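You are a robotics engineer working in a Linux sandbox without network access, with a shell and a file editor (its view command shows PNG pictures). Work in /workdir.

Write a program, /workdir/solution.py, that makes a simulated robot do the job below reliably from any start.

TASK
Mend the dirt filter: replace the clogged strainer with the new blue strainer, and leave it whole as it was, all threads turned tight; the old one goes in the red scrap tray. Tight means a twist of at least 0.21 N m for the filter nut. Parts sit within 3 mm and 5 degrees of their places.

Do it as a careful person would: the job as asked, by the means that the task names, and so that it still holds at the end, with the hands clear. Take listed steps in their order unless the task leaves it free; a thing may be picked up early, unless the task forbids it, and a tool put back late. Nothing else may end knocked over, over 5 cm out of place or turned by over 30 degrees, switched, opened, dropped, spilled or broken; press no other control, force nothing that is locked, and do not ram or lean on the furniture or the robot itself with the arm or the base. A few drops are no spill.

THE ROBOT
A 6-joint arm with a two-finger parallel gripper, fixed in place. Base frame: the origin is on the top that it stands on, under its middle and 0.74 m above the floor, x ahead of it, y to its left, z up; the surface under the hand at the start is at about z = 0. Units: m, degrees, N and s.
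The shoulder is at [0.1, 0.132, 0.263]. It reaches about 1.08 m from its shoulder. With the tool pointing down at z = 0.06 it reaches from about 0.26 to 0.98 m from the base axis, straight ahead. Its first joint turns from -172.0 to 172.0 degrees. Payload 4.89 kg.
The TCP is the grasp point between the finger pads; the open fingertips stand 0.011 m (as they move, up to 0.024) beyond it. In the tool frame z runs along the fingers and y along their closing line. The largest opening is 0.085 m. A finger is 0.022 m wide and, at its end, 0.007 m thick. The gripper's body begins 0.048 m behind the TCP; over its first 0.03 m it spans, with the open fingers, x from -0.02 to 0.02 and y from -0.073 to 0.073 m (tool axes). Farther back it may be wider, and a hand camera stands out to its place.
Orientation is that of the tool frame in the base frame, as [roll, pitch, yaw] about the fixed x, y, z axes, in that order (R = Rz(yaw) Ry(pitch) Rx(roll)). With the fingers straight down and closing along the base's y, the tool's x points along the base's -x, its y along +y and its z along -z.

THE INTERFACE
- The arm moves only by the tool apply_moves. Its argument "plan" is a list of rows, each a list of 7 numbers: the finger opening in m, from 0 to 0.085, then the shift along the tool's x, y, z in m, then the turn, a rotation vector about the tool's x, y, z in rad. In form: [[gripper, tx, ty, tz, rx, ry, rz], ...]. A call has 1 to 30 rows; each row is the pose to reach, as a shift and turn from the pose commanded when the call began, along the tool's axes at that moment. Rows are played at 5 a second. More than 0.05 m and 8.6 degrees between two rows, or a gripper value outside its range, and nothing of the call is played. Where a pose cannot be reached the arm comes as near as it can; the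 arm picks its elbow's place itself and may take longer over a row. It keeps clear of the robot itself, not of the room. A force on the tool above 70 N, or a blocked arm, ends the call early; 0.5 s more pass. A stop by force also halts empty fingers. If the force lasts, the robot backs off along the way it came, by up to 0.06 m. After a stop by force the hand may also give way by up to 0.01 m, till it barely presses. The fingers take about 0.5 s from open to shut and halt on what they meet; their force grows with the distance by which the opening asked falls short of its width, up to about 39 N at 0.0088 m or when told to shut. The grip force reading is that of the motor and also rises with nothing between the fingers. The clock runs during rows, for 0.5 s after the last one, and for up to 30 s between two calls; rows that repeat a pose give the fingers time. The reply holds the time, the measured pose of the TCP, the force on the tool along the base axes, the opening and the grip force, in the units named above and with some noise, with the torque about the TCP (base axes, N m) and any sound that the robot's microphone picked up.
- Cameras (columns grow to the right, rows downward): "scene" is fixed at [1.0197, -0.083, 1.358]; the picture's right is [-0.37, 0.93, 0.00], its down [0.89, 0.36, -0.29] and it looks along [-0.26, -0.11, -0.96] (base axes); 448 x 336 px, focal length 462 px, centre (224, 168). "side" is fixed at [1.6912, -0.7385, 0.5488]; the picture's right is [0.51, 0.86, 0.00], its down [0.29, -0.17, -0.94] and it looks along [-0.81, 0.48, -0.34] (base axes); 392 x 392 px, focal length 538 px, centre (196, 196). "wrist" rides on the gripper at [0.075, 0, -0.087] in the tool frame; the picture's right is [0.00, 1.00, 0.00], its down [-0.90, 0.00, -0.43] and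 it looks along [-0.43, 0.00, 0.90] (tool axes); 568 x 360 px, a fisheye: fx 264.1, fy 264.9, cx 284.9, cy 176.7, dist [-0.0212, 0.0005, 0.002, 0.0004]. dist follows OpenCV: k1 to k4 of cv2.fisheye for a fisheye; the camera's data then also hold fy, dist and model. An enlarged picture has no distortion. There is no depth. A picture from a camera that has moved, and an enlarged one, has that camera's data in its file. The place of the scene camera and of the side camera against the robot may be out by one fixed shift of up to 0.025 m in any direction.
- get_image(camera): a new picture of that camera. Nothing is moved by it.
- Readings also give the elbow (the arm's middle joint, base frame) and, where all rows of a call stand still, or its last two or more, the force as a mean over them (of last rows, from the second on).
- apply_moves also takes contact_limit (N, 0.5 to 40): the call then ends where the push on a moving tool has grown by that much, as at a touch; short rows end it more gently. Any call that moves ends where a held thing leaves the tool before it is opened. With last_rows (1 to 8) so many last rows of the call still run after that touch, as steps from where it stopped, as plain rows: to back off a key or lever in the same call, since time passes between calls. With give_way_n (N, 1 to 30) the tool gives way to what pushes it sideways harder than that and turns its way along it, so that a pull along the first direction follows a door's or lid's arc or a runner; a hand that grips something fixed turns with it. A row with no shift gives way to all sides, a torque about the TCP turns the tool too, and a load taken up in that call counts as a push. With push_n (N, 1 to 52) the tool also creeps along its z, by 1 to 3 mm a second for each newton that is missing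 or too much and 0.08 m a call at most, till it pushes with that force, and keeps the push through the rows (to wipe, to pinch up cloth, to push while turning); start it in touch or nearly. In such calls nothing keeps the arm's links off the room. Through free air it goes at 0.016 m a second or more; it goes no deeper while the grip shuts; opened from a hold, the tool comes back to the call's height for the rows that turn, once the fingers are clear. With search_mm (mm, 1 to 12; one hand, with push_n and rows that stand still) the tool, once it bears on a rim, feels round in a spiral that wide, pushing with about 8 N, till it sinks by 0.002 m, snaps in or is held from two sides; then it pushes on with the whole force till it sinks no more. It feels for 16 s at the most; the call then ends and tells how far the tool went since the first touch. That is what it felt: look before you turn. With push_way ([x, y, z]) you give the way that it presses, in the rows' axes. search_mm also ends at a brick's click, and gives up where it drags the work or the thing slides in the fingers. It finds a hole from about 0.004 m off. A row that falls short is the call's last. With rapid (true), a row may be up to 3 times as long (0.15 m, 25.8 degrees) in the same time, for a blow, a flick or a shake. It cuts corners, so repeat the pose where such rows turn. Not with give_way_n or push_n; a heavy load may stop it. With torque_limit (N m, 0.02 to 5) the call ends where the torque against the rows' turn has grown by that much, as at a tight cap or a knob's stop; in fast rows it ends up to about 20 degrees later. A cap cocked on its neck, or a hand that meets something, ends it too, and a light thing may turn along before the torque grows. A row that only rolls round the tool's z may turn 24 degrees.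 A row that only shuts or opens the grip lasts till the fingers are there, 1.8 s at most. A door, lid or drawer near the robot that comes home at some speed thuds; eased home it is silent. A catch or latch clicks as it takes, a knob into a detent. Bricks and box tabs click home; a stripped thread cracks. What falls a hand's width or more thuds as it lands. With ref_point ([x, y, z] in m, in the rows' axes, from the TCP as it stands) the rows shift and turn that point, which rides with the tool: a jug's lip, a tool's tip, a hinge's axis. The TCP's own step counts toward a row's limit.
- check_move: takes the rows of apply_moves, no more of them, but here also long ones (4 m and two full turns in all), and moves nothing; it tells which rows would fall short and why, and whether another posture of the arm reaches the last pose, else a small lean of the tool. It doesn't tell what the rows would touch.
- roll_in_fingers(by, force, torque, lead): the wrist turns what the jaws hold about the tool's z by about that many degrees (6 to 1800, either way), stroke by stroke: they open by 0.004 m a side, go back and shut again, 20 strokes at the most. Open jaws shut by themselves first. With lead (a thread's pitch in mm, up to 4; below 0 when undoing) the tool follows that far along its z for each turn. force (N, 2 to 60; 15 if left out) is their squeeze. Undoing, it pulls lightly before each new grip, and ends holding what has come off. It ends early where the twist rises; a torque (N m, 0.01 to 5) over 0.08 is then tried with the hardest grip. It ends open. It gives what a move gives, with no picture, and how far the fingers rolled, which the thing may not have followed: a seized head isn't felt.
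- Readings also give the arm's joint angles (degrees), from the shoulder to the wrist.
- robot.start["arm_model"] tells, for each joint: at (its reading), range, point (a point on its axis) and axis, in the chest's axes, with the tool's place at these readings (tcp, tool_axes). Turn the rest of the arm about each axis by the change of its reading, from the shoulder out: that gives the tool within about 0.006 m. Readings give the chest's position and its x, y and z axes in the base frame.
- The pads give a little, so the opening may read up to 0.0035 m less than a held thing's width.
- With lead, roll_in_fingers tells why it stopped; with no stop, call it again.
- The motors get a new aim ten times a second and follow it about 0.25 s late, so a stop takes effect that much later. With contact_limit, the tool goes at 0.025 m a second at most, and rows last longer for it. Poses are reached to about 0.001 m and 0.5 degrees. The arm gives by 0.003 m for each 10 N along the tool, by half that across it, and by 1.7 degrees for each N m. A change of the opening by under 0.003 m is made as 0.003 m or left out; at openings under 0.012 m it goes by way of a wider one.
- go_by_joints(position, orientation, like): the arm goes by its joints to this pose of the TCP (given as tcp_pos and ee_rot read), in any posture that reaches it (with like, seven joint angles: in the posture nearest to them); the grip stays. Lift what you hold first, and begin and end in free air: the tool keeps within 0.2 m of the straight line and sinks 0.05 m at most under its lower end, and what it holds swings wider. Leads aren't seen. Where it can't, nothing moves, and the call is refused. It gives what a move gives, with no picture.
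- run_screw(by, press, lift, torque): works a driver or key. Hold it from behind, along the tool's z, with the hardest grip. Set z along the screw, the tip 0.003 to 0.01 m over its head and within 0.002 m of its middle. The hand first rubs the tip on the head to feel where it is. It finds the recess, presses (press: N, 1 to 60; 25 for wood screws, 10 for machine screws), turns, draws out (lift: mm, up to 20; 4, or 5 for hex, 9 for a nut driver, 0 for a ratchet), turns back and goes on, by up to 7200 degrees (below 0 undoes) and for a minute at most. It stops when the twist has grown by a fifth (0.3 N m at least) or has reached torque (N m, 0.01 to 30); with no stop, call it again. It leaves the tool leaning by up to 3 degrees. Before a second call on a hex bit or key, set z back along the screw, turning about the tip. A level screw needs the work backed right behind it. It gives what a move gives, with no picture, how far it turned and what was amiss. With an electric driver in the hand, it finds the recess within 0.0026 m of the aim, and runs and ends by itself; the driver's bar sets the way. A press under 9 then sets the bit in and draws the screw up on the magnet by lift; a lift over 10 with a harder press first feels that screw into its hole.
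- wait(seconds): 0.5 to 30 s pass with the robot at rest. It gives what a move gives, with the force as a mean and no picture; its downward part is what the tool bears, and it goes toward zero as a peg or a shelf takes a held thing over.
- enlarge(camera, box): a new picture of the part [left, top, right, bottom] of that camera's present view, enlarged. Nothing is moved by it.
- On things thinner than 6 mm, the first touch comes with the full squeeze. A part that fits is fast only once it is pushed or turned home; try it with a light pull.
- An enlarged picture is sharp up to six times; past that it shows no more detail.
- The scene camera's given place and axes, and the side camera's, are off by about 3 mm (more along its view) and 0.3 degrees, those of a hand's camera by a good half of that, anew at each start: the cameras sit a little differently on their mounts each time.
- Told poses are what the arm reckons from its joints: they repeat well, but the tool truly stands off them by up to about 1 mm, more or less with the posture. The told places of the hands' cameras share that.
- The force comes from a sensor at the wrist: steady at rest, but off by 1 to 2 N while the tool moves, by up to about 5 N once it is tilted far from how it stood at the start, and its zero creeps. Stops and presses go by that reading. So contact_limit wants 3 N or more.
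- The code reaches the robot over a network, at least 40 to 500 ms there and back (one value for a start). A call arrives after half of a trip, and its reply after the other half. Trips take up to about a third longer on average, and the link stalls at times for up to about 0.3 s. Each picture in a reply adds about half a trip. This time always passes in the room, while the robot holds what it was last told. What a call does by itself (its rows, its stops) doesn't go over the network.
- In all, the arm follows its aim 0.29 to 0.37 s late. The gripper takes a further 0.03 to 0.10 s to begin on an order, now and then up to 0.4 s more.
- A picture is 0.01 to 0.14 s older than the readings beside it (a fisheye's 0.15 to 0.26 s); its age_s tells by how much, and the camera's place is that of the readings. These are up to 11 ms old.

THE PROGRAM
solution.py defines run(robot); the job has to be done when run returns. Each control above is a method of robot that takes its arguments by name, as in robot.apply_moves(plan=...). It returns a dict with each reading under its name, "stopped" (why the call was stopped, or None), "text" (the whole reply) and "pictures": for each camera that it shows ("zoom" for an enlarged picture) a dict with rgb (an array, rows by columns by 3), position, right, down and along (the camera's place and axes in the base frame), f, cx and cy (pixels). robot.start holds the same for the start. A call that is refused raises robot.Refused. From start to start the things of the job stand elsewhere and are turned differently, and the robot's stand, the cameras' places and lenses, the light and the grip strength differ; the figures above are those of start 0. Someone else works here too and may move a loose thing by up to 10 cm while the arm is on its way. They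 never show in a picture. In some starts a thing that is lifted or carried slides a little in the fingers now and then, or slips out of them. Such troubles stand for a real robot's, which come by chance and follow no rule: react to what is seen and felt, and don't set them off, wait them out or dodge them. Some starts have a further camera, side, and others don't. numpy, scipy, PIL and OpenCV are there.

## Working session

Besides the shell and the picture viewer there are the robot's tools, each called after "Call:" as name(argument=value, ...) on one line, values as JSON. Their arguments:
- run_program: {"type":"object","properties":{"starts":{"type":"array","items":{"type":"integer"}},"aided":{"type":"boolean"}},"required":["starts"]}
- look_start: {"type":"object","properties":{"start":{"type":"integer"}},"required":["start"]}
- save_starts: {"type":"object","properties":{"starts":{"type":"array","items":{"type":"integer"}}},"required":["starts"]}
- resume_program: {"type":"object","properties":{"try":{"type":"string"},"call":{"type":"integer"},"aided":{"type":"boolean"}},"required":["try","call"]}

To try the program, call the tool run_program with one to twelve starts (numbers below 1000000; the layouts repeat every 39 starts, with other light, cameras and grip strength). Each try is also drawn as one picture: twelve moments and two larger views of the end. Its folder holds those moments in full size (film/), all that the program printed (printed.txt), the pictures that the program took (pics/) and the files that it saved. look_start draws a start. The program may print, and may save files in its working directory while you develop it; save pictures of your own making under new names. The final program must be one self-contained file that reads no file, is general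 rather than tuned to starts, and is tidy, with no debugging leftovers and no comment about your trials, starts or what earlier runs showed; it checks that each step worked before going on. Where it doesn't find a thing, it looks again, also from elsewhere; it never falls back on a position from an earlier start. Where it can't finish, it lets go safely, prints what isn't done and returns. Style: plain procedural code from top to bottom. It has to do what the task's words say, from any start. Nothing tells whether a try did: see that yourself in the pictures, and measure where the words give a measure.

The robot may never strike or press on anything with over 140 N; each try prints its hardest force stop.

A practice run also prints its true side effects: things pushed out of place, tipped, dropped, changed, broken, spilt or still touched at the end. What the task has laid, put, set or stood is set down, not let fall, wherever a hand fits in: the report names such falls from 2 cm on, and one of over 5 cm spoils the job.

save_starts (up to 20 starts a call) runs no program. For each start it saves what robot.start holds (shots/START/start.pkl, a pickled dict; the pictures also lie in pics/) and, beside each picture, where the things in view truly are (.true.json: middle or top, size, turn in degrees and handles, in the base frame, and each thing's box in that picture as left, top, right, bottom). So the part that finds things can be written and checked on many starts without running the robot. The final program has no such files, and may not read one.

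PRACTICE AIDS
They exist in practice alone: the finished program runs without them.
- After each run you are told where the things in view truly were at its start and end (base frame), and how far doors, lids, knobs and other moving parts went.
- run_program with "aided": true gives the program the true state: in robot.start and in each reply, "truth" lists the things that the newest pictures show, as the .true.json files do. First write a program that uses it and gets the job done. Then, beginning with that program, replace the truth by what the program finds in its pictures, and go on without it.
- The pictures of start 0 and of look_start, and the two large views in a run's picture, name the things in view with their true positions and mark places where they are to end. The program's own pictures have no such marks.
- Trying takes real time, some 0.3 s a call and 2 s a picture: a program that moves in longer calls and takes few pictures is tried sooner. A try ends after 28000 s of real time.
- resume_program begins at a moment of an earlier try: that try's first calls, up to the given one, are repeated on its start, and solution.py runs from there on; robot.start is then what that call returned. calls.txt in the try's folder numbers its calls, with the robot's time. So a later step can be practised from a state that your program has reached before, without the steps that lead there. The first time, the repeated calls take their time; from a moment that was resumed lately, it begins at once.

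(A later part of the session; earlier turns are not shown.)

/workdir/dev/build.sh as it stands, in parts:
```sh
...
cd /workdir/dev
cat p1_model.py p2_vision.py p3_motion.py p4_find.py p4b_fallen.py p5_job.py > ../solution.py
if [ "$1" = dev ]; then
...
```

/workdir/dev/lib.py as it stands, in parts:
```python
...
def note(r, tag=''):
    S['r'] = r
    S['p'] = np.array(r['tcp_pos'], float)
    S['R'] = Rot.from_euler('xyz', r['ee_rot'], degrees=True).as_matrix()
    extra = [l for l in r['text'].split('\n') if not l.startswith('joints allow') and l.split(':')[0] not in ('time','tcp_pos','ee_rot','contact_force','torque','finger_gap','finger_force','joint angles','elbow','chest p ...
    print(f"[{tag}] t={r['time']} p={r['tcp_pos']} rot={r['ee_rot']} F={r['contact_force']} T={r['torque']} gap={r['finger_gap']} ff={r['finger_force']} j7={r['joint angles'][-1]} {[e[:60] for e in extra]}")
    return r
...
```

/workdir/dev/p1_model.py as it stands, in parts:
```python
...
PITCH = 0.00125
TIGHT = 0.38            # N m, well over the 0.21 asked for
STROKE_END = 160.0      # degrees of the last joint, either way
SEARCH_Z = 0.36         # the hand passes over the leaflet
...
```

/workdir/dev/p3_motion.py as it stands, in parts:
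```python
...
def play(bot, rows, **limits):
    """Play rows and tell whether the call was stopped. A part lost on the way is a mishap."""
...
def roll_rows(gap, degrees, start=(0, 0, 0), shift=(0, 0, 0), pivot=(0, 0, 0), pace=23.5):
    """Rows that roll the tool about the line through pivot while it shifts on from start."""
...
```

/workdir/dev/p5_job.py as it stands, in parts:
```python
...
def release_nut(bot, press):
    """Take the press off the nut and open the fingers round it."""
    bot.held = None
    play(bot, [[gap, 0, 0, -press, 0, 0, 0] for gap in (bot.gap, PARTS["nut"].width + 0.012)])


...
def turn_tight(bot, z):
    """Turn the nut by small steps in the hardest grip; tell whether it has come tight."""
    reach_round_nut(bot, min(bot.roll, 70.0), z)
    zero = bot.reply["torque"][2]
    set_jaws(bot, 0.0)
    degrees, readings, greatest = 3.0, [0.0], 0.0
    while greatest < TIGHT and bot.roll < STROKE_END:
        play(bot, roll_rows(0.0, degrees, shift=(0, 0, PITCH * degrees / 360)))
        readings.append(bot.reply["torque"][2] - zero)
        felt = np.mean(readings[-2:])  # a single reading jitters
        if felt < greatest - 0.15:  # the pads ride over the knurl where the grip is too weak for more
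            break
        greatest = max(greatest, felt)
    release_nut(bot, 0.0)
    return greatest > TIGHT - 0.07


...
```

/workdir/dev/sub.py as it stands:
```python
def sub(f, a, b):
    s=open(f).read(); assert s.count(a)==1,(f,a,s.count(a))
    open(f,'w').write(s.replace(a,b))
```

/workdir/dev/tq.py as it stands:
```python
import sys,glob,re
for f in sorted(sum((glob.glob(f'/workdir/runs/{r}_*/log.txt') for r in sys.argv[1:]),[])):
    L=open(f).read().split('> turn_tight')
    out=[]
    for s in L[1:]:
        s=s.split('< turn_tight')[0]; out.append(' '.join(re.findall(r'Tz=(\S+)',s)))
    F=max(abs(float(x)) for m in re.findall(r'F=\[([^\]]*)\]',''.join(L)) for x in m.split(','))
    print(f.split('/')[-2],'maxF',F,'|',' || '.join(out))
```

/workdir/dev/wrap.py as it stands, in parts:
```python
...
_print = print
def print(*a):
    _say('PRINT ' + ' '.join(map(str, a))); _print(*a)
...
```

Call:
run_program(starts=[128,129,130,131,132,133,134,135,136,156,157,158], aided=true)

```text
start 128: the program ran to its end; ended at 789 s after 451 calls; force stops 0; side effects: none; picture: runs/024_start128/film.png
truly, at the start (base frame, m): filter head middle [0.612, -0.099, 0.066], turned 158.0 degrees; blue strainer middle [0.357, 0.012, 0.027], turned 123.0 degrees; filter bowl middle [0.612, -0.099, 0.08], turned 158.0 degrees; seal collar middle [0.612, -0.099, 0.118], turned 158.0 degrees; filter nut middle [0.612, -0.099, 0.131], turned 158.0 degrees; scrap top [0.866, -0.394, 0.004], turned 136.0 degrees; dirt filter leaflet middle [0.365, -0.295, 0.133], turned 131.0 degrees; spares tray middle [0.357, 0.012, 0.007], turned 123.0 degrees
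truly, at the end (base frame, m): filter head middle [0.612, -0.099, 0.066], turned 158.0 degrees; blue strainer middle [0.612, -0.099, 0.069], turned 119.0 degrees; filter bowl middle [0.611, -0.1, 0.08], turned 157.0 degrees; seal collar middle [0.612, -0.1, 0.118], turned 141.0 degrees; filter nut middle [0.612, -0.099, 0.131], turned -121.0 degrees; clogged strainer middle [0.863, -0.391, 0.027], turned 157.0 degrees; scrap top [0.867, -0.394, 0.004], turned 136.0 degrees; dirt filter leaflet middle [0.365, -0.295, 0.133], turned 131.0 degrees
the seal collar slipped out of the fingers; trying again
the nut slipped out of the fingers; trying again
Done: the blue strainer is in, the nut is tight and the clogged strainer is in the scrap tray.

start 129: the program ran to its end; ended at 660 s after 446 calls; force stops 0; side effects: none; picture: runs/024_start129/film.png
truly, at the start (base frame, m): filter head middle [0.267, -0.464, 0.066], turned 127.0 degrees; blue strainer middle [0.067, -0.327, 0.027], turned 123.0 degrees; filter bowl middle [0.267, -0.464, 0.08], turned 127.0 degrees; seal collar middle [0.267, -0.464, 0.118], turned 127.0 degrees; filter nut middle [0.267, -0.464, 0.131], turned 127.0 degrees; scrap top [0.525, -0.74, 0.004], turned 132.0 degrees; dirt filter leaflet middle [-0.028, -0.543, 0.133], turned 143.0 degrees
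truly, at the end (base frame, m): filter head middle [0.267, -0.464, 0.066], turned 127.0 degrees; blue strainer middle [0.266, -0.465, 0.069], turned 123.0 degrees; filter bowl middle [0.267, -0.465, 0.08], turned 127.0 degrees; seal collar middle [0.267, -0.464, 0.118], turned 136.0 degrees; filter nut middle [0.267, -0.464, 0.131], turned -61.0 degrees; clogged strainer middle [0.525, -0.742, 0.027], turned 127.0 degrees; scrap top [0.526, -0.741, 0.004], turned 132.0 degrees; dirt filter leaflet middle [-0.028, -0.543, 0.133], turned 143.0 degrees; spares tray middle [0.067, -0.327, 0.007], turned 123.0 degrees
the nut slipped out of the fingers; trying again
the fingers did not close on the nut; trying again
Done: the blue strainer is in, the nut is tight and the clogged strainer is in the scrap tray.

start 130: the program ran to its end; ended at 491 s after 316 calls; force stops 0; side effects: none; picture: runs/024_start130/film.png
truly, at the start (base frame, m): filter head middle [0.566, -0.166, 0.066], turned 141.0 degrees; blue strainer middle [0.379, 0.017, 0.027], turned 156.0 degrees; filter bowl middle [0.566, -0.166, 0.08], turned 141.0 degrees; seal collar middle [0.566, -0.166, 0.118], turned 141.0 degrees; filter nut middle [0.566, -0.166, 0.131], turned 141.0 degrees; scrap top [0.819, -0.404, 0.004], turned 132.0 degrees; dirt filter leaflet middle [0.392, -0.351, 0.133], turned 139.0 degrees
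truly, at the end (base frame, m): filter head middle [0.566, -0.166, 0.066], turned 141.0 degrees; blue strainer middle [0.566, -0.166, 0.069], turned 155.0 degrees; filter bowl middle [0.567, -0.166, 0.08], turned 142.0 degrees; seal collar middle [0.566, -0.166, 0.118], turned 141.0 degrees; filter nut middle [0.566, -0.166, 0.131], turned -177.0 degrees; clogged strainer middle [0.816, -0.401, 0.027], turned 142.0 degrees; scrap top [0.819, -0.404, 0.004], turned 132.0 degrees; dirt filter leaflet middle [0.392, -0.351, 0.133], turned 139.0 degrees; spares tray middle [0.379, 0.017, 0.007], turned 156.0 degrees
Done: the blue strainer is in, the nut is tight and the clogged strainer is in the scrap tray.

start 131: the program ran to its end; ended at 507 s after 329 calls; force stops 0; side effects: none; picture: runs/024_start131/film.png
truly, at the start (base frame, m): filter head middle [0.581, -0.053, 0.066], turned 113.0 degrees; blue strainer middle [0.359, 0.039, 0.027], turned 154.0 degrees; filter bowl middle [0.581, -0.053, 0.08], turned 113.0 degrees; seal collar middle [0.581, -0.053, 0.118], turned 113.0 degrees; filter nut middle [0.581, -0.053, 0.131], turned 113.0 degrees; scrap top [0.847, -0.372, 0.004], turned 135.0 degrees; dirt filter leaflet middle [0.377, -0.316, 0.133], turned 124.0 degrees
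truly, at the end (base frame, m): filter head middle [0.581, -0.053, 0.066], turned 113.0 degrees; blue strainer middle [0.582, -0.053, 0.069], turned 156.0 degrees; filter bowl middle [0.581, -0.053, 0.08], turned 116.0 degrees; seal collar middle [0.581, -0.053, 0.118], turned 108.0 degrees; filter nut middle [0.581, -0.053, 0.131], turned 151.0 degrees; clogged strainer middle [0.846, -0.37, 0.027], turned 112.0 degrees; scrap top [0.847, -0.372, 0.004], turned 135.0 degrees; dirt filter leaflet middle [0.377, -0.316, 0.133], turned 124.0 degrees; spares tray middle [0.359, 0.039, 0.007], turned 154.0 degrees
the ring magnet slipped out of the fingers; trying again
Done: the blue strainer is in, the nut is tight and the clogged strainer is in the scrap tray.

start 132: the program ran to its end; ended at 482 s after 324 calls; force stops 0; side effects: none; picture: runs/024_start132/film.png
truly, at the start (base frame, m): filter head middle [0.23, -0.523, 0.066], turned 116.0 degrees; blue strainer middle [0.019, -0.411, 0.027], turned 137.0 degrees; filter bowl middle [0.23, -0.523, 0.08], turned 116.0 degrees; seal collar middle [0.23, -0.523, 0.118], turned 116.0 degrees; filter nut middle [0.23, -0.523, 0.131], turned 116.0 degrees; scrap top [0.505, -0.769, 0.004], turned 137.0 degrees
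truly, at the end (base frame, m): filter head middle [0.23, -0.522, 0.066], turned 116.0 degrees; blue strainer middle [0.23, -0.523, 0.069], turned 137.0 degrees; filter bowl middle [0.23, -0.523, 0.08], turned 116.0 degrees; seal collar middle [0.23, -0.522, 0.118], turned 116.0 degrees; filter nut middle [0.23, -0.522, 0.131], turned 173.0 degrees; clogged strainer middle [0.503, -0.769, 0.027], turned 116.0 degrees; scrap top [0.505, -0.769, 0.004], turned 137.0 degrees; dirt filter leaflet middle [0.062, -0.715, 0.133], turned 143.0 degrees; spares tray middle [0.019, -0.411, 0.007], turned 137.0 degrees
Done: the blue strainer is in, the nut is tight and the clogged strainer is in the scrap tray.

start 133: the program ran to its end; ended at 489 s after 353 calls; force stops 0; side effects: none; picture: runs/024_start133/film.png
truly, at the start (base frame, m): filter head middle [0.363, -0.474, 0.066], turned 91.0 degrees; blue strainer middle [0.259, -0.233, 0.027], turned 80.0 degrees; filter bowl middle [0.363, -0.474, 0.08], turned 91.0 degrees; seal collar middle [0.363, -0.474, 0.118], turned 91.0 degrees; filter nut middle [0.363, -0.474, 0.131], turned 91.0 degrees; scrap top [0.293, -0.853, 0.004], turned 88.0 degrees; dirt filter leaflet middle [0.001, -0.516, 0.133], turned 100.0 degrees; spares tray middle [0.259, -0.233, 0.007], turned 80.0 degrees
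truly, at the end (base frame, m): filter head middle [0.363, -0.474, 0.066], turned 91.0 degrees; blue strainer middle [0.363, -0.474, 0.069], turned 80.0 degrees; filter bowl middle [0.363, -0.474, 0.08], turned 90.0 degrees; seal collar middle [0.363, -0.475, 0.118], turned 91.0 degrees; filter nut middle [0.363, -0.474, 0.131], turned 142.0 degrees; clogged strainer middle [0.293, -0.851, 0.027], turned 91.0 degrees; scrap top [0.293, -0.854, 0.004], turned 88.0 degrees; spares tray middle [0.259, -0.233, 0.007], turned 80.0 degrees
the fingers did not close on the nut; trying again
Done: the blue strainer is in, the nut is tight and the clogged strainer is in the scrap tray.

start 134: the program ran to its end; ended at 438 s after 313 calls; force stops 0; side effects: none; picture: runs/024_start134/film.png
truly, at the start (base frame, m): filter head middle [0.572, -0.052, 0.066], turned 122.0 degrees; blue strainer middle [0.339, 0.057, 0.027], turned 127.0 degrees; filter bowl middle [0.572, -0.052, 0.08], turned 122.0 degrees; seal collar middle [0.572, -0.052, 0.118], turned 122.0 degrees; filter nut middle [0.572, -0.052, 0.131], turned 122.0 degrees; scrap top [0.818, -0.379, 0.004], turned 132.0 degrees; spares tray middle [0.339, 0.057, 0.007], turned 127.0 degrees
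truly, at the end (base frame, m): filter head middle [0.572, -0.052, 0.066], turned 122.0 degrees; blue strainer middle [0.573, -0.051, 0.069], turned 128.0 degrees; filter bowl middle [0.573, -0.052, 0.08], turned 122.0 degrees; filter nut middle [0.572, -0.052, 0.131], turned 147.0 degrees; clogged strainer middle [0.816, -0.378, 0.027], turned 122.0 degrees; scrap top [0.818, -0.379, 0.004], turned 132.0 degrees; dirt filter leaflet middle [0.29, -0.215, 0.133], turned 120.0 degrees; spares tray middle [0.339, 0.057, 0.007], turned 127.0 degrees
Done: the blue strainer is in, the nut is tight and the clogged strainer is in the scrap tray.

start 135: the program ran to its end; ended at 575 s after 324 calls; force stops 0; side effects: none; picture: runs/024_start135/film.png
truly, at the start (base frame, m): filter head middle [0.445, -0.218, 0.066], turned 161.0 degrees; blue strainer middle [0.193, -0.231, 0.027], turned 166.0 degrees; filter bowl middle [0.445, -0.218, 0.08], turned 161.0 degrees; seal collar middle [0.445, -0.218, 0.118], turned 161.0 degrees; filter nut middle [0.445, -0.218, 0.131], turned 161.0 degrees; scrap top [0.838, -0.233, 0.004], turned 174.0 degrees
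truly, at the end (base frame, m): filter head middle [0.445, -0.218, 0.066], turned 161.0 degrees; blue strainer middle [0.445, -0.219, 0.069], turned 171.0 degrees; filter bowl middle [0.445, -0.217, 0.08], turned 163.0 degrees; seal collar middle [0.445, -0.218, 0.118], turned 167.0 degrees; filter nut middle [0.445, -0.218, 0.131], turned -148.0 degrees; clogged strainer middle [0.836, -0.234, 0.027], turned 162.0 degrees; scrap top [0.838, -0.233, 0.004], turned 174.0 degrees; dirt filter leaflet middle [0.323, -0.494, 0.133], turned -176.0 degrees; spares tray middle [0.193, -0.232, 0.007], turned 166.0 degrees
Done: the blue strainer is in, the nut is tight and the clogged strainer is in the scrap tray.

start 136: the program ran to its end; ended at 483 s after 318 calls; force stops 0; side effects: none; picture: runs/024_start136/film.png
truly, at the start (base frame, m): filter head middle [0.611, -0.127, 0.066], turned 116.0 degrees; blue strainer middle [0.362, 0.027, 0.027], turned 148.0 degrees; filter bowl middle [0.611, -0.127, 0.08], turned 116.0 degrees; seal collar middle [0.611, -0.127, 0.118], turned 116.0 degrees; filter nut middle [0.611, -0.127, 0.131], turned 116.0 degrees; scrap top [0.806, -0.422, 0.004], turned 130.0 degrees; spares tray middle [0.362, 0.027, 0.007], turned 148.0 degrees
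truly, at the end (base frame, m): filter head middle [0.611, -0.127, 0.066], turned 116.0 degrees; blue strainer middle [0.611, -0.127, 0.069], turned 149.0 degrees; filter bowl middle [0.612, -0.127, 0.08], turned 117.0 degrees; seal collar middle [0.611, -0.128, 0.118], turned 115.0 degrees; filter nut middle [0.611, -0.127, 0.131], turned 143.0 degrees; clogged strainer middle [0.804, -0.421, 0.027], turned 116.0 degrees; scrap top [0.806, -0.422, 0.004], turned 130.0 degrees; dirt filter leaflet middle [0.38, -0.351, 0.133], turned 142.0 degrees
Done: the blue strainer is in, the nut is tight and the clogged strainer is in the scrap tray.

start 156: the program ran to its end; ended at 819 s after 479 calls; force stops 0; side effects: none; picture: runs/024_start156/film.png
truly, at the start (base frame, m): filter head middle [0.639, -0.105, 0.066], turned 170.0 degrees; blue strainer middle [0.399, 0.005, 0.027], turned 137.0 degrees; filter bowl middle [0.639, -0.105, 0.08], turned 170.0 degrees; seal collar middle [0.639, -0.105, 0.118], turned 170.0 degrees; filter nut middle [0.639, -0.105, 0.131], turned 170.0 degrees; scrap top [0.847, -0.398, 0.004], turned 134.0 degrees; dirt filter leaflet middle [0.301, -0.273, 0.133], turned 128.0 degrees
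truly, at the end (base frame, m): filter head middle [0.639, -0.105, 0.066], turned 170.0 degrees; blue strainer middle [0.64, -0.105, 0.069], turned 136.0 degrees; filter bowl middle [0.639, -0.106, 0.08], turned -30.0 degrees; seal collar middle [0.639, -0.105, 0.118], turned 170.0 degrees; filter nut middle [0.639, -0.105, 0.131], turned 103.0 degrees; clogged strainer middle [0.846, -0.397, 0.027], turned 170.0 degrees; scrap top [0.847, -0.398, 0.004], turned 134.0 degrees; spares tray middle [0.399, 0.005, 0.007], turned 137.0 degrees
the nut slipped out of the fingers; trying again
the nut slipped out of the fingers; trying again
the ring magnet slipped out of the fingers; trying again
the bowl slipped out of the fingers; trying again
Done: the blue strainer is in, the nut is tight and the clogged strainer is in the scrap tray.

start 157: the program ran to its end; ended at 608 s after 319 calls; force stops 0; side effects: none; picture: runs/024_start157/film.png
truly, at the start (base frame, m): filter head middle [0.607, -0.089, 0.066], turned 133.0 degrees; blue strainer middle [0.368, 0.099, 0.027], turned 144.0 degrees; filter bowl middle [0.607, -0.089, 0.08], turned 133.0 degrees; seal collar middle [0.607, -0.089, 0.118], turned 133.0 degrees; filter nut middle [0.607, -0.089, 0.131], turned 133.0 degrees; scrap top [0.892, -0.276, 0.004], turned 141.0 degrees; dirt filter leaflet middle [0.34, -0.204, 0.133], turned 156.0 degrees
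truly, at the end (base frame, m): filter head middle [0.607, -0.088, 0.066], turned 133.0 degrees; blue strainer middle [0.607, -0.089, 0.069], turned 144.0 degrees; filter bowl middle [0.607, -0.088, 0.08], turned 128.0 degrees; seal collar middle [0.608, -0.088, 0.118], turned 133.0 degrees; filter nut middle [0.607, -0.088, 0.131], turned -167.0 degrees; clogged strainer middle [0.891, -0.276, 0.027], turned 132.0 degrees; scrap top [0.892, -0.277, 0.004], turned 141.0 degrees; dirt filter leaflet middle [0.34, -0.204, 0.133], turned 156.0 degrees
Done: the blue strainer is in, the nut is tight and the clogged strainer is in the scrap tray.

start 158: the program ran to its end; ended at 839 s after 523 calls; force stops 0; side effects: none; picture: runs/024_start158/film.png
truly, at the start (base frame, m): filter head middle [0.571, -0.015, 0.066], turned 111.0 degrees; blue strainer middle [0.35, 0.082, 0.027], turned 126.0 degrees; filter bowl middle [0.571, -0.015, 0.08], turned 111.0 degrees; seal collar middle [0.571, -0.015, 0.118], turned 111.0 degrees; filter nut middle [0.571, -0.015, 0.131], turned 111.0 degrees; scrap top [0.815, -0.318, 0.004], turned 134.0 degrees; spares tray middle [0.35, 0.082, 0.007], turned 126.0 degrees
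truly, at the end (base frame, m): filter head middle [0.571, -0.014, 0.066], turned 111.0 degrees; blue strainer middle [0.572, -0.014, 0.069], turned 126.0 degrees; filter bowl middle [0.572, -0.015, 0.08], turned 111.0 degrees; seal collar middle [0.571, -0.015, 0.118], turned 111.0 degrees; filter nut middle [0.571, -0.014, 0.131], turned -79.0 degrees; clogged strainer middle [0.814, -0.317, 0.027], turned 111.0 degrees; scrap top [0.815, -0.318, 0.004], turned 134.0 degrees; spares tray middle [0.35, 0.081, 0.007], turned 126.0 degrees; dirt filter leaflet middle [0.356, -0.233, 0.133], turned 142.0 degrees; red scrap tray middle [0.815, -0.318, 0.015], turned 134.0 degrees
the nut slipped out of the fingers; trying again
the fingers did not close on the seal collar; trying again
Not done: putting on the nut, and all that comes after it (the nut does not come tight).
```

```bash
cd /workdir && python3 dev/tq.py 024 | cut -c1-900; grep -l "leant\|rammed\|crack" runs/024*/log.txt; n=$(grep -n "> turn_tight" runs/024_start158/log.txt | head -1 | cut -d: -f1); sed -n "$((n-10)),$((n+38))p" runs/024_start158/log.txt | sed 's/ r=\[[^]]*\]//' | cut -c1-170
```

```text
024_start128 maxF 8.3 | 0.12 0.35 0.44 -0.01
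024_start129 maxF 8.1 | 0.08 0.29 0.21 0.32 0.47 0.01
024_start130 maxF 8.0 | 0.05 0.13 0.2 0.21 0.29 0.35 0.47 -0.02
024_start131 maxF 7.9 | -0.08 0.06 0.06 0.03 0.09 0.17 0.23 0.29 0.31 0.44 -0.01
024_start132 maxF 9.6 | -0.04 0.19 0.24 0.26 0.31 0.39 0.51 -0.01
024_start133 maxF 8.2 | 0.0 0.13 0.07 0.01 -0.07 0.14 0.19 0.25 0.26 0.34 0.41 0.51 0.01
024_start134 maxF 8.2 | 0.22 0.43 0.35 0.58 0.02
024_start135 maxF 8.4 | 0.02 0.12 0.47 0.42 0.02
024_start136 maxF 8.3 | 0.0 -0.05 0.12 0.19 0.29 0.3 0.37 0.43 0.01
024_start156 maxF 7.8 | -0.02 0.04 0.2 0.23 0.37 0.41 0.0
024_start157 maxF 7.0 | -0.02 0.19 0.15 0.11 0.04 0.03 0.23 0.3 0.35 0.4 0.47 0.02
024_start158 maxF 8.1 | 0.01 -0.02 0.11 0.07 -0.11 -0.05 0.0 || 0.01 0.03 0.24 0.17 0.1 0.04 -0.01 0.02 || 0.01 0.04 0.24 0.18 0.12 0.05 -0.01 0.01 || 0.02 0.22 0.18 0.1 0.04 -0.07 0.0 || -0.08 0.22 0.17 0.09 0.04 -0.07 0.01 || -0.03 0.22 0.16 0.09 0.04 -0.08 0.01 || -0.02 0.21 0.15 0.09 0.02 -0.07 0.01 || -0.01 0.2 0.16 0.09 0.04 -0.06 0.01 || 0.07 0.21 0.14 0.08 0.03 -0.05 0.01
  #424 t=691.5 n=14 p=[0.571, -0.015, 0.1511] j7=-159.6 F=[-0.9, -0.4, 0.0] Tz=0.0 g=0.0429 ff=0.1 
  #425 t=696.8 n=17 p=[0.5711, -0.0147, 0.1511] j7=160.1 F=[-0.92, 0.62, 3.17] Tz=0.04 g=0.0296 ff=17.6 
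  #426 t=698.3 n=2 p=[0.571, -0.0147, 0.1508] j7=160.1 F=[-0.4, 0.2, 0.2] Tz=0.02 g=0.0429 ff=0.1 
  #427 t=702.0 n=14 p=[0.5712, -0.0146, 0.1503] j7=-160.5 F=[-0.7, 0.7, -0.3] Tz=0.02 g=0.0429 ff=0.1 
  #428 t=703.1 n=1 p=[0.5711, -0.0148, 0.1519] j7=-160.4 F=[-0.8, 0.5, -0.4] Tz=0.0 g=0.0429 ff=0.0 
  #429 t=708.8 n=17 p=[0.571, -0.0148, 0.1506] j7=160.4 F=[-1.35, 0.33, 3.5] Tz=0.05 g=0.0296 ff=19.9 
  #430 t=710.4 n=2 p=[0.5709, -0.0148, 0.1511] j7=160.1 F=[-0.3, 0.0, 0.3] Tz=0.01 g=0.0429 ff=0.0 
  #431 t=714.1 n=14 p=[0.571, -0.0148, 0.1508] j7=-160.2 F=[-1.2, 0.9, 0.2] Tz=0.02 g=0.0429 ff=0.1 
  #432 t=718.4 n=17 p=[0.5709, -0.0149, 0.149] j7=122.6 F=[-1.1, -0.1, 0.7] Tz=-0.35 g=0.0308 ff=22.5 ['stopped in row 15: the torque grew by the amount asked; the comman
  #433 t=720.0 n=2 p=[0.5711, -0.0152, 0.1495] j7=120.1 F=[-1.07, 0.1, -0.17] Tz=0.0 g=0.0433 ff=0.1 
> turn_tight [np.float64(0.14886385774243133)]
  #434 t=721.4 n=3 p=[0.571, -0.0152, 0.1493] j7=70.0 F=[-0.8, -0.4, -0.1] Tz=0.01 g=0.0433 ff=0.0 
  #435 t=723.4 n=1 p=[0.5712, -0.0152, 0.1495] j7=70.1 F=[-0.87, -0.22, 0.5] Tz=-0.02 g=0.0315 ff=33.3 
  #436 t=724.5 n=1 p=[0.5712, -0.0152, 0.1491] j7=72.8 F=[-1.2, -0.2, -0.4] Tz=0.11 g=0.0315 ff=32.8 
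  #437 t=725.6 n=1 p=[0.5712, -0.015, 0.1488] j7=75.9 F=[-1.0, -0.2, 0.2] Tz=0.07 g=0.0312 ff=32.2 
  #438 t=727.7 n=1 p=[0.5712, -0.0149, 0.1487] j7=79.0 F=[-1.0, 0.4, -1.8] Tz=-0.11 g=0.0308 ff=30.8 
  #439 t=728.8 n=1 p=[0.5712, -0.015, 0.1488] j7=82.2 F=[-0.5, -0.4, -3.3] Tz=-0.05 g=0.03 ff=28.9 
  #440 t=731.2 n=2 p=[0.5714, -0.0151, 0.1497] j7=81.8 F=[-0.68, -0.04, -1.19] Tz=0.0 g=0.0429 ff=0.0 
< turn_tight False 
  #441 t=734.4 n=11 p=[0.5714, -0.0151, 0.1494] j7=-160.0 F=[-0.9, -0.1, 0.2] Tz=0.01 g=0.0433 ff=0.1 
  #442 t=735.9 n=30 p=[0.5713, -0.0149, 0.1492] j7=-159.1 F=[-0.4, 0.6, -0.3] Tz=-0.23 g=0.0319 ff=20.5 ['stopped in row 3: the torque grew by the amount asked; the comma
  #443 t=737.4 n=2 p=[0.5714, -0.0147, 0.1501] j7=-159.8 F=[-0.65, 0.24, -0.31] Tz=0.0 g=0.0429 ff=0.0 
> turn_tight [np.float64(0.14866385774243132)]
  #444 t=738.5 n=1 p=[0.5716, -0.015, 0.1489] j7=-159.8 F=[-0.9, 0.0, 0.3] Tz=0.01 g=0.0429 ff=0.0 
  #445 t=739.8 n=1 p=[0.5716, -0.0149, 0.149] j7=-159.8 F=[-0.86, -0.12, 0.63] Tz=0.03 g=0.0319 ff=33.8 
  #446 t=741.0 n=1 p=[0.5716, -0.0149, 0.1488] j7=-157.2 F=[-1.1, 0.0, 0.5] Tz=0.24 g=0.0315 ff=34.1 
  #447 t=742.1 n=1 p=[0.5716, -0.015, 0.1487] j7=-154.2 F=[-1.2, -0.3, -0.1] Tz=0.17 g=0.0315 ff=34.1 
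  #448 t=743.1 n=1 p=[0.5716, -0.015, 0.1487] j7=-151.0 F=[-0.9, -0.4, 0.1] Tz=0.1 g=0.0312 ff=33.5 
  #449 t=744.2 n=1 p=[0.5716, -0.015, 0.1486] j7=-147.8 F=[-1.0, 0.0, -0.2] Tz=0.04 g=0.0308 ff=34.0 
  #450 t=745.3 n=1 p=[0.5716, -0.015, 0.1486] j7=-144.9 F=[-1.4, 0.6, 0.4] Tz=-0.01 g=0.0304 ff=33.8 
  #451 t=746.8 n=2 p=[0.5716, -0.015, 0.1486] j7=-144.8 F=[-1.34, 0.41, 0.31] Tz=0.02 g=0.0433 ff=0.0 
< turn_tight False 
  #452 t=747.9 n=1 p=[0.5716, -0.015, 0.1486] j7=-160.2 F=[-1.5, 0.2, -0.1] Tz=0.01 g=0.0433 ff=0.0 
  #453 t=749.3 n=30 p=[0.5717, -0.015, 0.1486] j7=-159.6 F=[-0.4, 0.5, 0.2] Tz=-0.2 g=0.0319 ff=20.2 ['stopped in row 3: the torque grew by the amount asked; the commande
  #454 t=750.8 n=2 p=[0.5717, -0.015, 0.1486] j7=-159.9 F=[-0.35, 0.42, -0.07] Tz=0.01 g=0.0429 ff=0.0 
> turn_tight [np.float64(0.14866385774243132)]
  #455 t=752.0 n=1 p=[0.5717, -0.015, 0.1486] j7=-159.8 F=[-0.3, 0.2, -0.1] Tz=0.01 g=0.0429 ff=0.1 
  #456 t=753.3 n=1 p=[0.5713, -0.0147, 0.1487] j7=-159.8 F=[-0.07, 0.89, 0.62] Tz=0.04 g=0.0319 ff=33.6 
  #457 t=754.5 n=1 p=[0.5713, -0.0147, 0.1486] j7=-157.5 F=[-0.4, -0.1, -0.3] Tz=0.24 g=0.0315 ff=33.9 
  #458 t=755.7 n=1 p=[0.5713, -0.0147, 0.1486] j7=-154.5 F=[0.1, 0.5, -0.1] Tz=0.18 g=0.0315 ff=33.6 
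  #459 t=756.8 n=1 p=[0.5713, -0.0147, 0.1486] j7=-151.3 F=[-0.7, -0.2, 0.0] Tz=0.12 g=0.0312 ff=33.9 
  #460 t=757.9 n=1 p=[0.5713, -0.0146, 0.1486] j7=-148.1 F=[-1.0, -0.5, 0.5] Tz=0.05 g=0.0308 ff=33.9 
  #461 t=758.9 n=1 p=[0.5713, -0.0146, 0.1486] j7=-145.2 F=[-1.3, -0.6, 0.1] Tz=-0.01 g=0.0304 ff=33.2 
  #462 t=760.4 n=2 p=[0.5713, -0.0146, 0.1485] j7=-145.1 F=[-1.35, -0.42, -0.03] Tz=0.01 g=0.0433 ff=0.0 
< turn_tight False 
  #463 t=761.5 n=1 p=[0.5713, -0.0146, 0.1485] j7=-159.9 F=[-0.6, 0.0, 0.5] Tz=0.01 g=0.0433 ff=0.0 
  #464 t=762.9 n=30 p=[0.5713, -0.0147, 0.1485] j7=-159.2 F=[-1.1, 0.4, 0.2] Tz=-0.23 g=0.0319 ff=22.7 ['stopped in row 3: the torque grew by the amount asked; the comman
  #465 t=764.4 n=2 p=[0.5713, -0.0147, 0.1485] j7=-159.9 F=[-1.25, 0.14, 0.03] Tz=0.01 g=0.0429 ff=0.1 
> turn_tight [np.float64(0.14866385774243132)]
```

```bash
cd /workdir/dev && python3 - <<'EOF'
from sub import sub
sub('p5_job.py','''    while greatest < TIGHT and bot.roll < STROKE_END:
        play(bot, roll_rows(0.0, degrees, shift=(0, 0, PITCH * degrees / 360)))
        readings.append(bot.reply["torque"][2] - zero)
        felt = np.mean(readings[-2:])  # a single reading jitters
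        if felt < greatest - 0.15:  # the pads ride over the knurl where the grip is too weak for more
            break
        greatest = max(greatest, felt)
    release_nut(bot, 0.0)
    return greatest > TIGHT - 0.07
''','''    for _ in range(30):
        play(bot, roll_rows(0.0, degrees, shift=(0, 0, PITCH * degrees / 360)))
        readings.append(bot.reply["torque"][2] - zero)
        felt = np.mean(readings[-2:])  # a single reading jitters
        greatest = max(greatest, felt)
        riding_over = felt < greatest - 0.15  # the twist falls off as the pads pass a rib of the knurl
        if greatest > (TIGHT if riding_over else FULL_TWIST):
            break
    release_nut(bot, 0.0)
    return greatest > TIGHT
''')
sub('p1_model.py','''TIGHT = 0.38            # N m, well over the 0.21 asked for
''','''TIGHT = 0.30            # N m that count as tight, well over the 0.21 asked for
FULL_TWIST = 0.38       # N m at which the tightening ends
''')
EOF
cat build.sh; grep -n "_REPLAY" *.py | head; sed -n '/^43[0-9]/p' ../runs/024_start158/calls.txt | head -3 | cut -c1-100; grep -n "t=734\|734\." ../runs/024_start158/calls.txt | cut -c1-100
```

```text
#!/bin/bash
cd /workdir/dev
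cat p1_model.py p2_vision.py p3_motion.py p4_find.py p4b_fallen.py p5_job.py > ../solution.py
if [ "$1" = dev ]; then
  echo "_TRACED = 'find_filter calibrate free_spot find_scrap_tray is_seated locate search see_body see_in_place spot_upright is_scrapped set_right grip_body turn_over_spot cheapest has_room hint check_grasp pick_up carry set_down put_aside put_in_scrap present_to_stud put_on_stud undo_nut start_nut tighten_nut turn_tight twist back_off give_up'.split()" >> ../solution.py
  cat wrap.py >> ../solution.py
  [ -n "$2" ] && cat $2 >> ../solution.py
fi
python3 -m py_compile ../solution.py && wc -l ../solution.py; rm -rf ../__pycache__
offline.py:15:    g['_REPLAY']=None; cwd=os.getcwd(); os.makedirs('/tmp/off',exist_ok=True); os.chdir('/tmp/off')
sol_012.py:955:_LOG = []; _REC = []; _REPLAY = None; _HOOKS = {}
sol_012.py:966:        if _REPLAY:
sol_012.py:967:            self.old = _pk.load(open(_REPLAY[0], 'rb'))[:_REPLAY[1] + 1]
sol_016.py:1300:_LOG = []; _REC = []; _REPLAY = None; _HOOKS = {}
sol_016.py:1311:        if _REPLAY:
sol_016.py:1312:            self.old = _pk.load(open(_REPLAY[0], 'rb'))[:_REPLAY[1] + 1]
sol_019.py:1307:_LOG = []; _REC = []; _REPLAY = None; _HOOKS = {}
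sol_019.py:1318:        if _REPLAY:
sol_019.py:1319:            self.old = _pk.load(open(_REPLAY[0], 'rb'))[:_REPLAY[1] + 1]
430 710.4 s apply_moves
431 714.1 s apply_moves
432 718.4 s apply_moves
441:441 734.4 s apply_moves
```

```bash
cd /workdir/dev && cat > x_tight.py <<'EOF'
def _run(robot):
    bot = SimpleNamespace(robot=robot, gap=0.043, held=None, stud=np.array([0.5712,-0.0148]), places={})
    note(bot, robot.wait(seconds=0.5))
    bot.aim, bot.aim_axes = bot.tcp, bot.axes
    print(turn_tight(bot, 0.1487))
    _print(' '.join(l.split('Tz=')[1].split(' ff')[0] + ';' for l in _LOG if 'Tz=' in l))
EOF
./build.sh dev x_tight.py
```

```text
1395 ../solution.py
```

Call:
resume_program(try="024_start158", call=443, aided=true)

```text
start 158: the program ran to its end; ended at 752 s after 12 calls; force stops 0; side effects: none; picture: runs/025_start158/film.png
truly, at the start (base frame, m): filter head middle [0.571, -0.015, 0.066], turned 111.0 degrees; blue strainer middle [0.35, 0.082, 0.027], turned 126.0 degrees; filter bowl middle [0.571, -0.015, 0.08], turned 111.0 degrees; seal collar middle [0.571, -0.015, 0.118], turned 111.0 degrees; filter nut middle [0.571, -0.015, 0.131], turned 111.0 degrees; scrap top [0.815, -0.318, 0.004], turned 134.0 degrees; spares tray middle [0.35, 0.082, 0.007], turned 126.0 degrees
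truly, at the end (base frame, m): filter head middle [0.571, -0.014, 0.066], turned 111.0 degrees; blue strainer middle [0.572, -0.014, 0.069], turned 126.0 degrees; filter bowl middle [0.572, -0.015, 0.08], turned 111.0 degrees; seal collar middle [0.571, -0.015, 0.118], turned 111.0 degrees; filter nut middle [0.571, -0.014, 0.131], turned -82.0 degrees; clogged strainer middle [0.814, -0.317, 0.027], turned 111.0 degrees; scrap top [0.815, -0.318, 0.004], turned 134.0 degrees; spares tray middle [0.35, 0.081, 0.007], turned 126.0 degrees; dirt filter leaflet middle [0.356, -0.233, 0.133], turned 142.0 degrees; red scrap tray middle [0.815, -0.318, 0.015], turned 134.0 degrees; shuffleboard floor middle [0.724, -0.253, -0.152], turned 134.0 degrees
True
0.01 g=0.0429; 0.09 g=0.0319; 0.23 g=0.0315; 0.17 g=0.0315; 0.11 g=0.0312; 0.04 g=0.0308; -0.02 g=0.0304; -0.06 g=0.03; 0.44 g=0.0296; 0.6 g=0.0296; 0.0 g=0.0437;
```

```bash
cd /workdir; grep -h -o "Tz=[0-9.]*" runs/0*/log.txt | cut -d= -f2 | sort -n | tail -12 | tr '\n' ' '; grep -h -o "ff=[0-9.]*" runs/0*/log.txt | cut -d= -f2 | sort -n | tail -3 | tr '\n' ' '
```

```text
0.51 0.51 0.52 0.53 0.54 0.56 0.58 0.58 0.58 0.6 0.62 0.65 44.4 44.8 45.1 
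```

```bash
cd /workdir && dev/build.sh dev
```

```text
1389 ../solution.py
```

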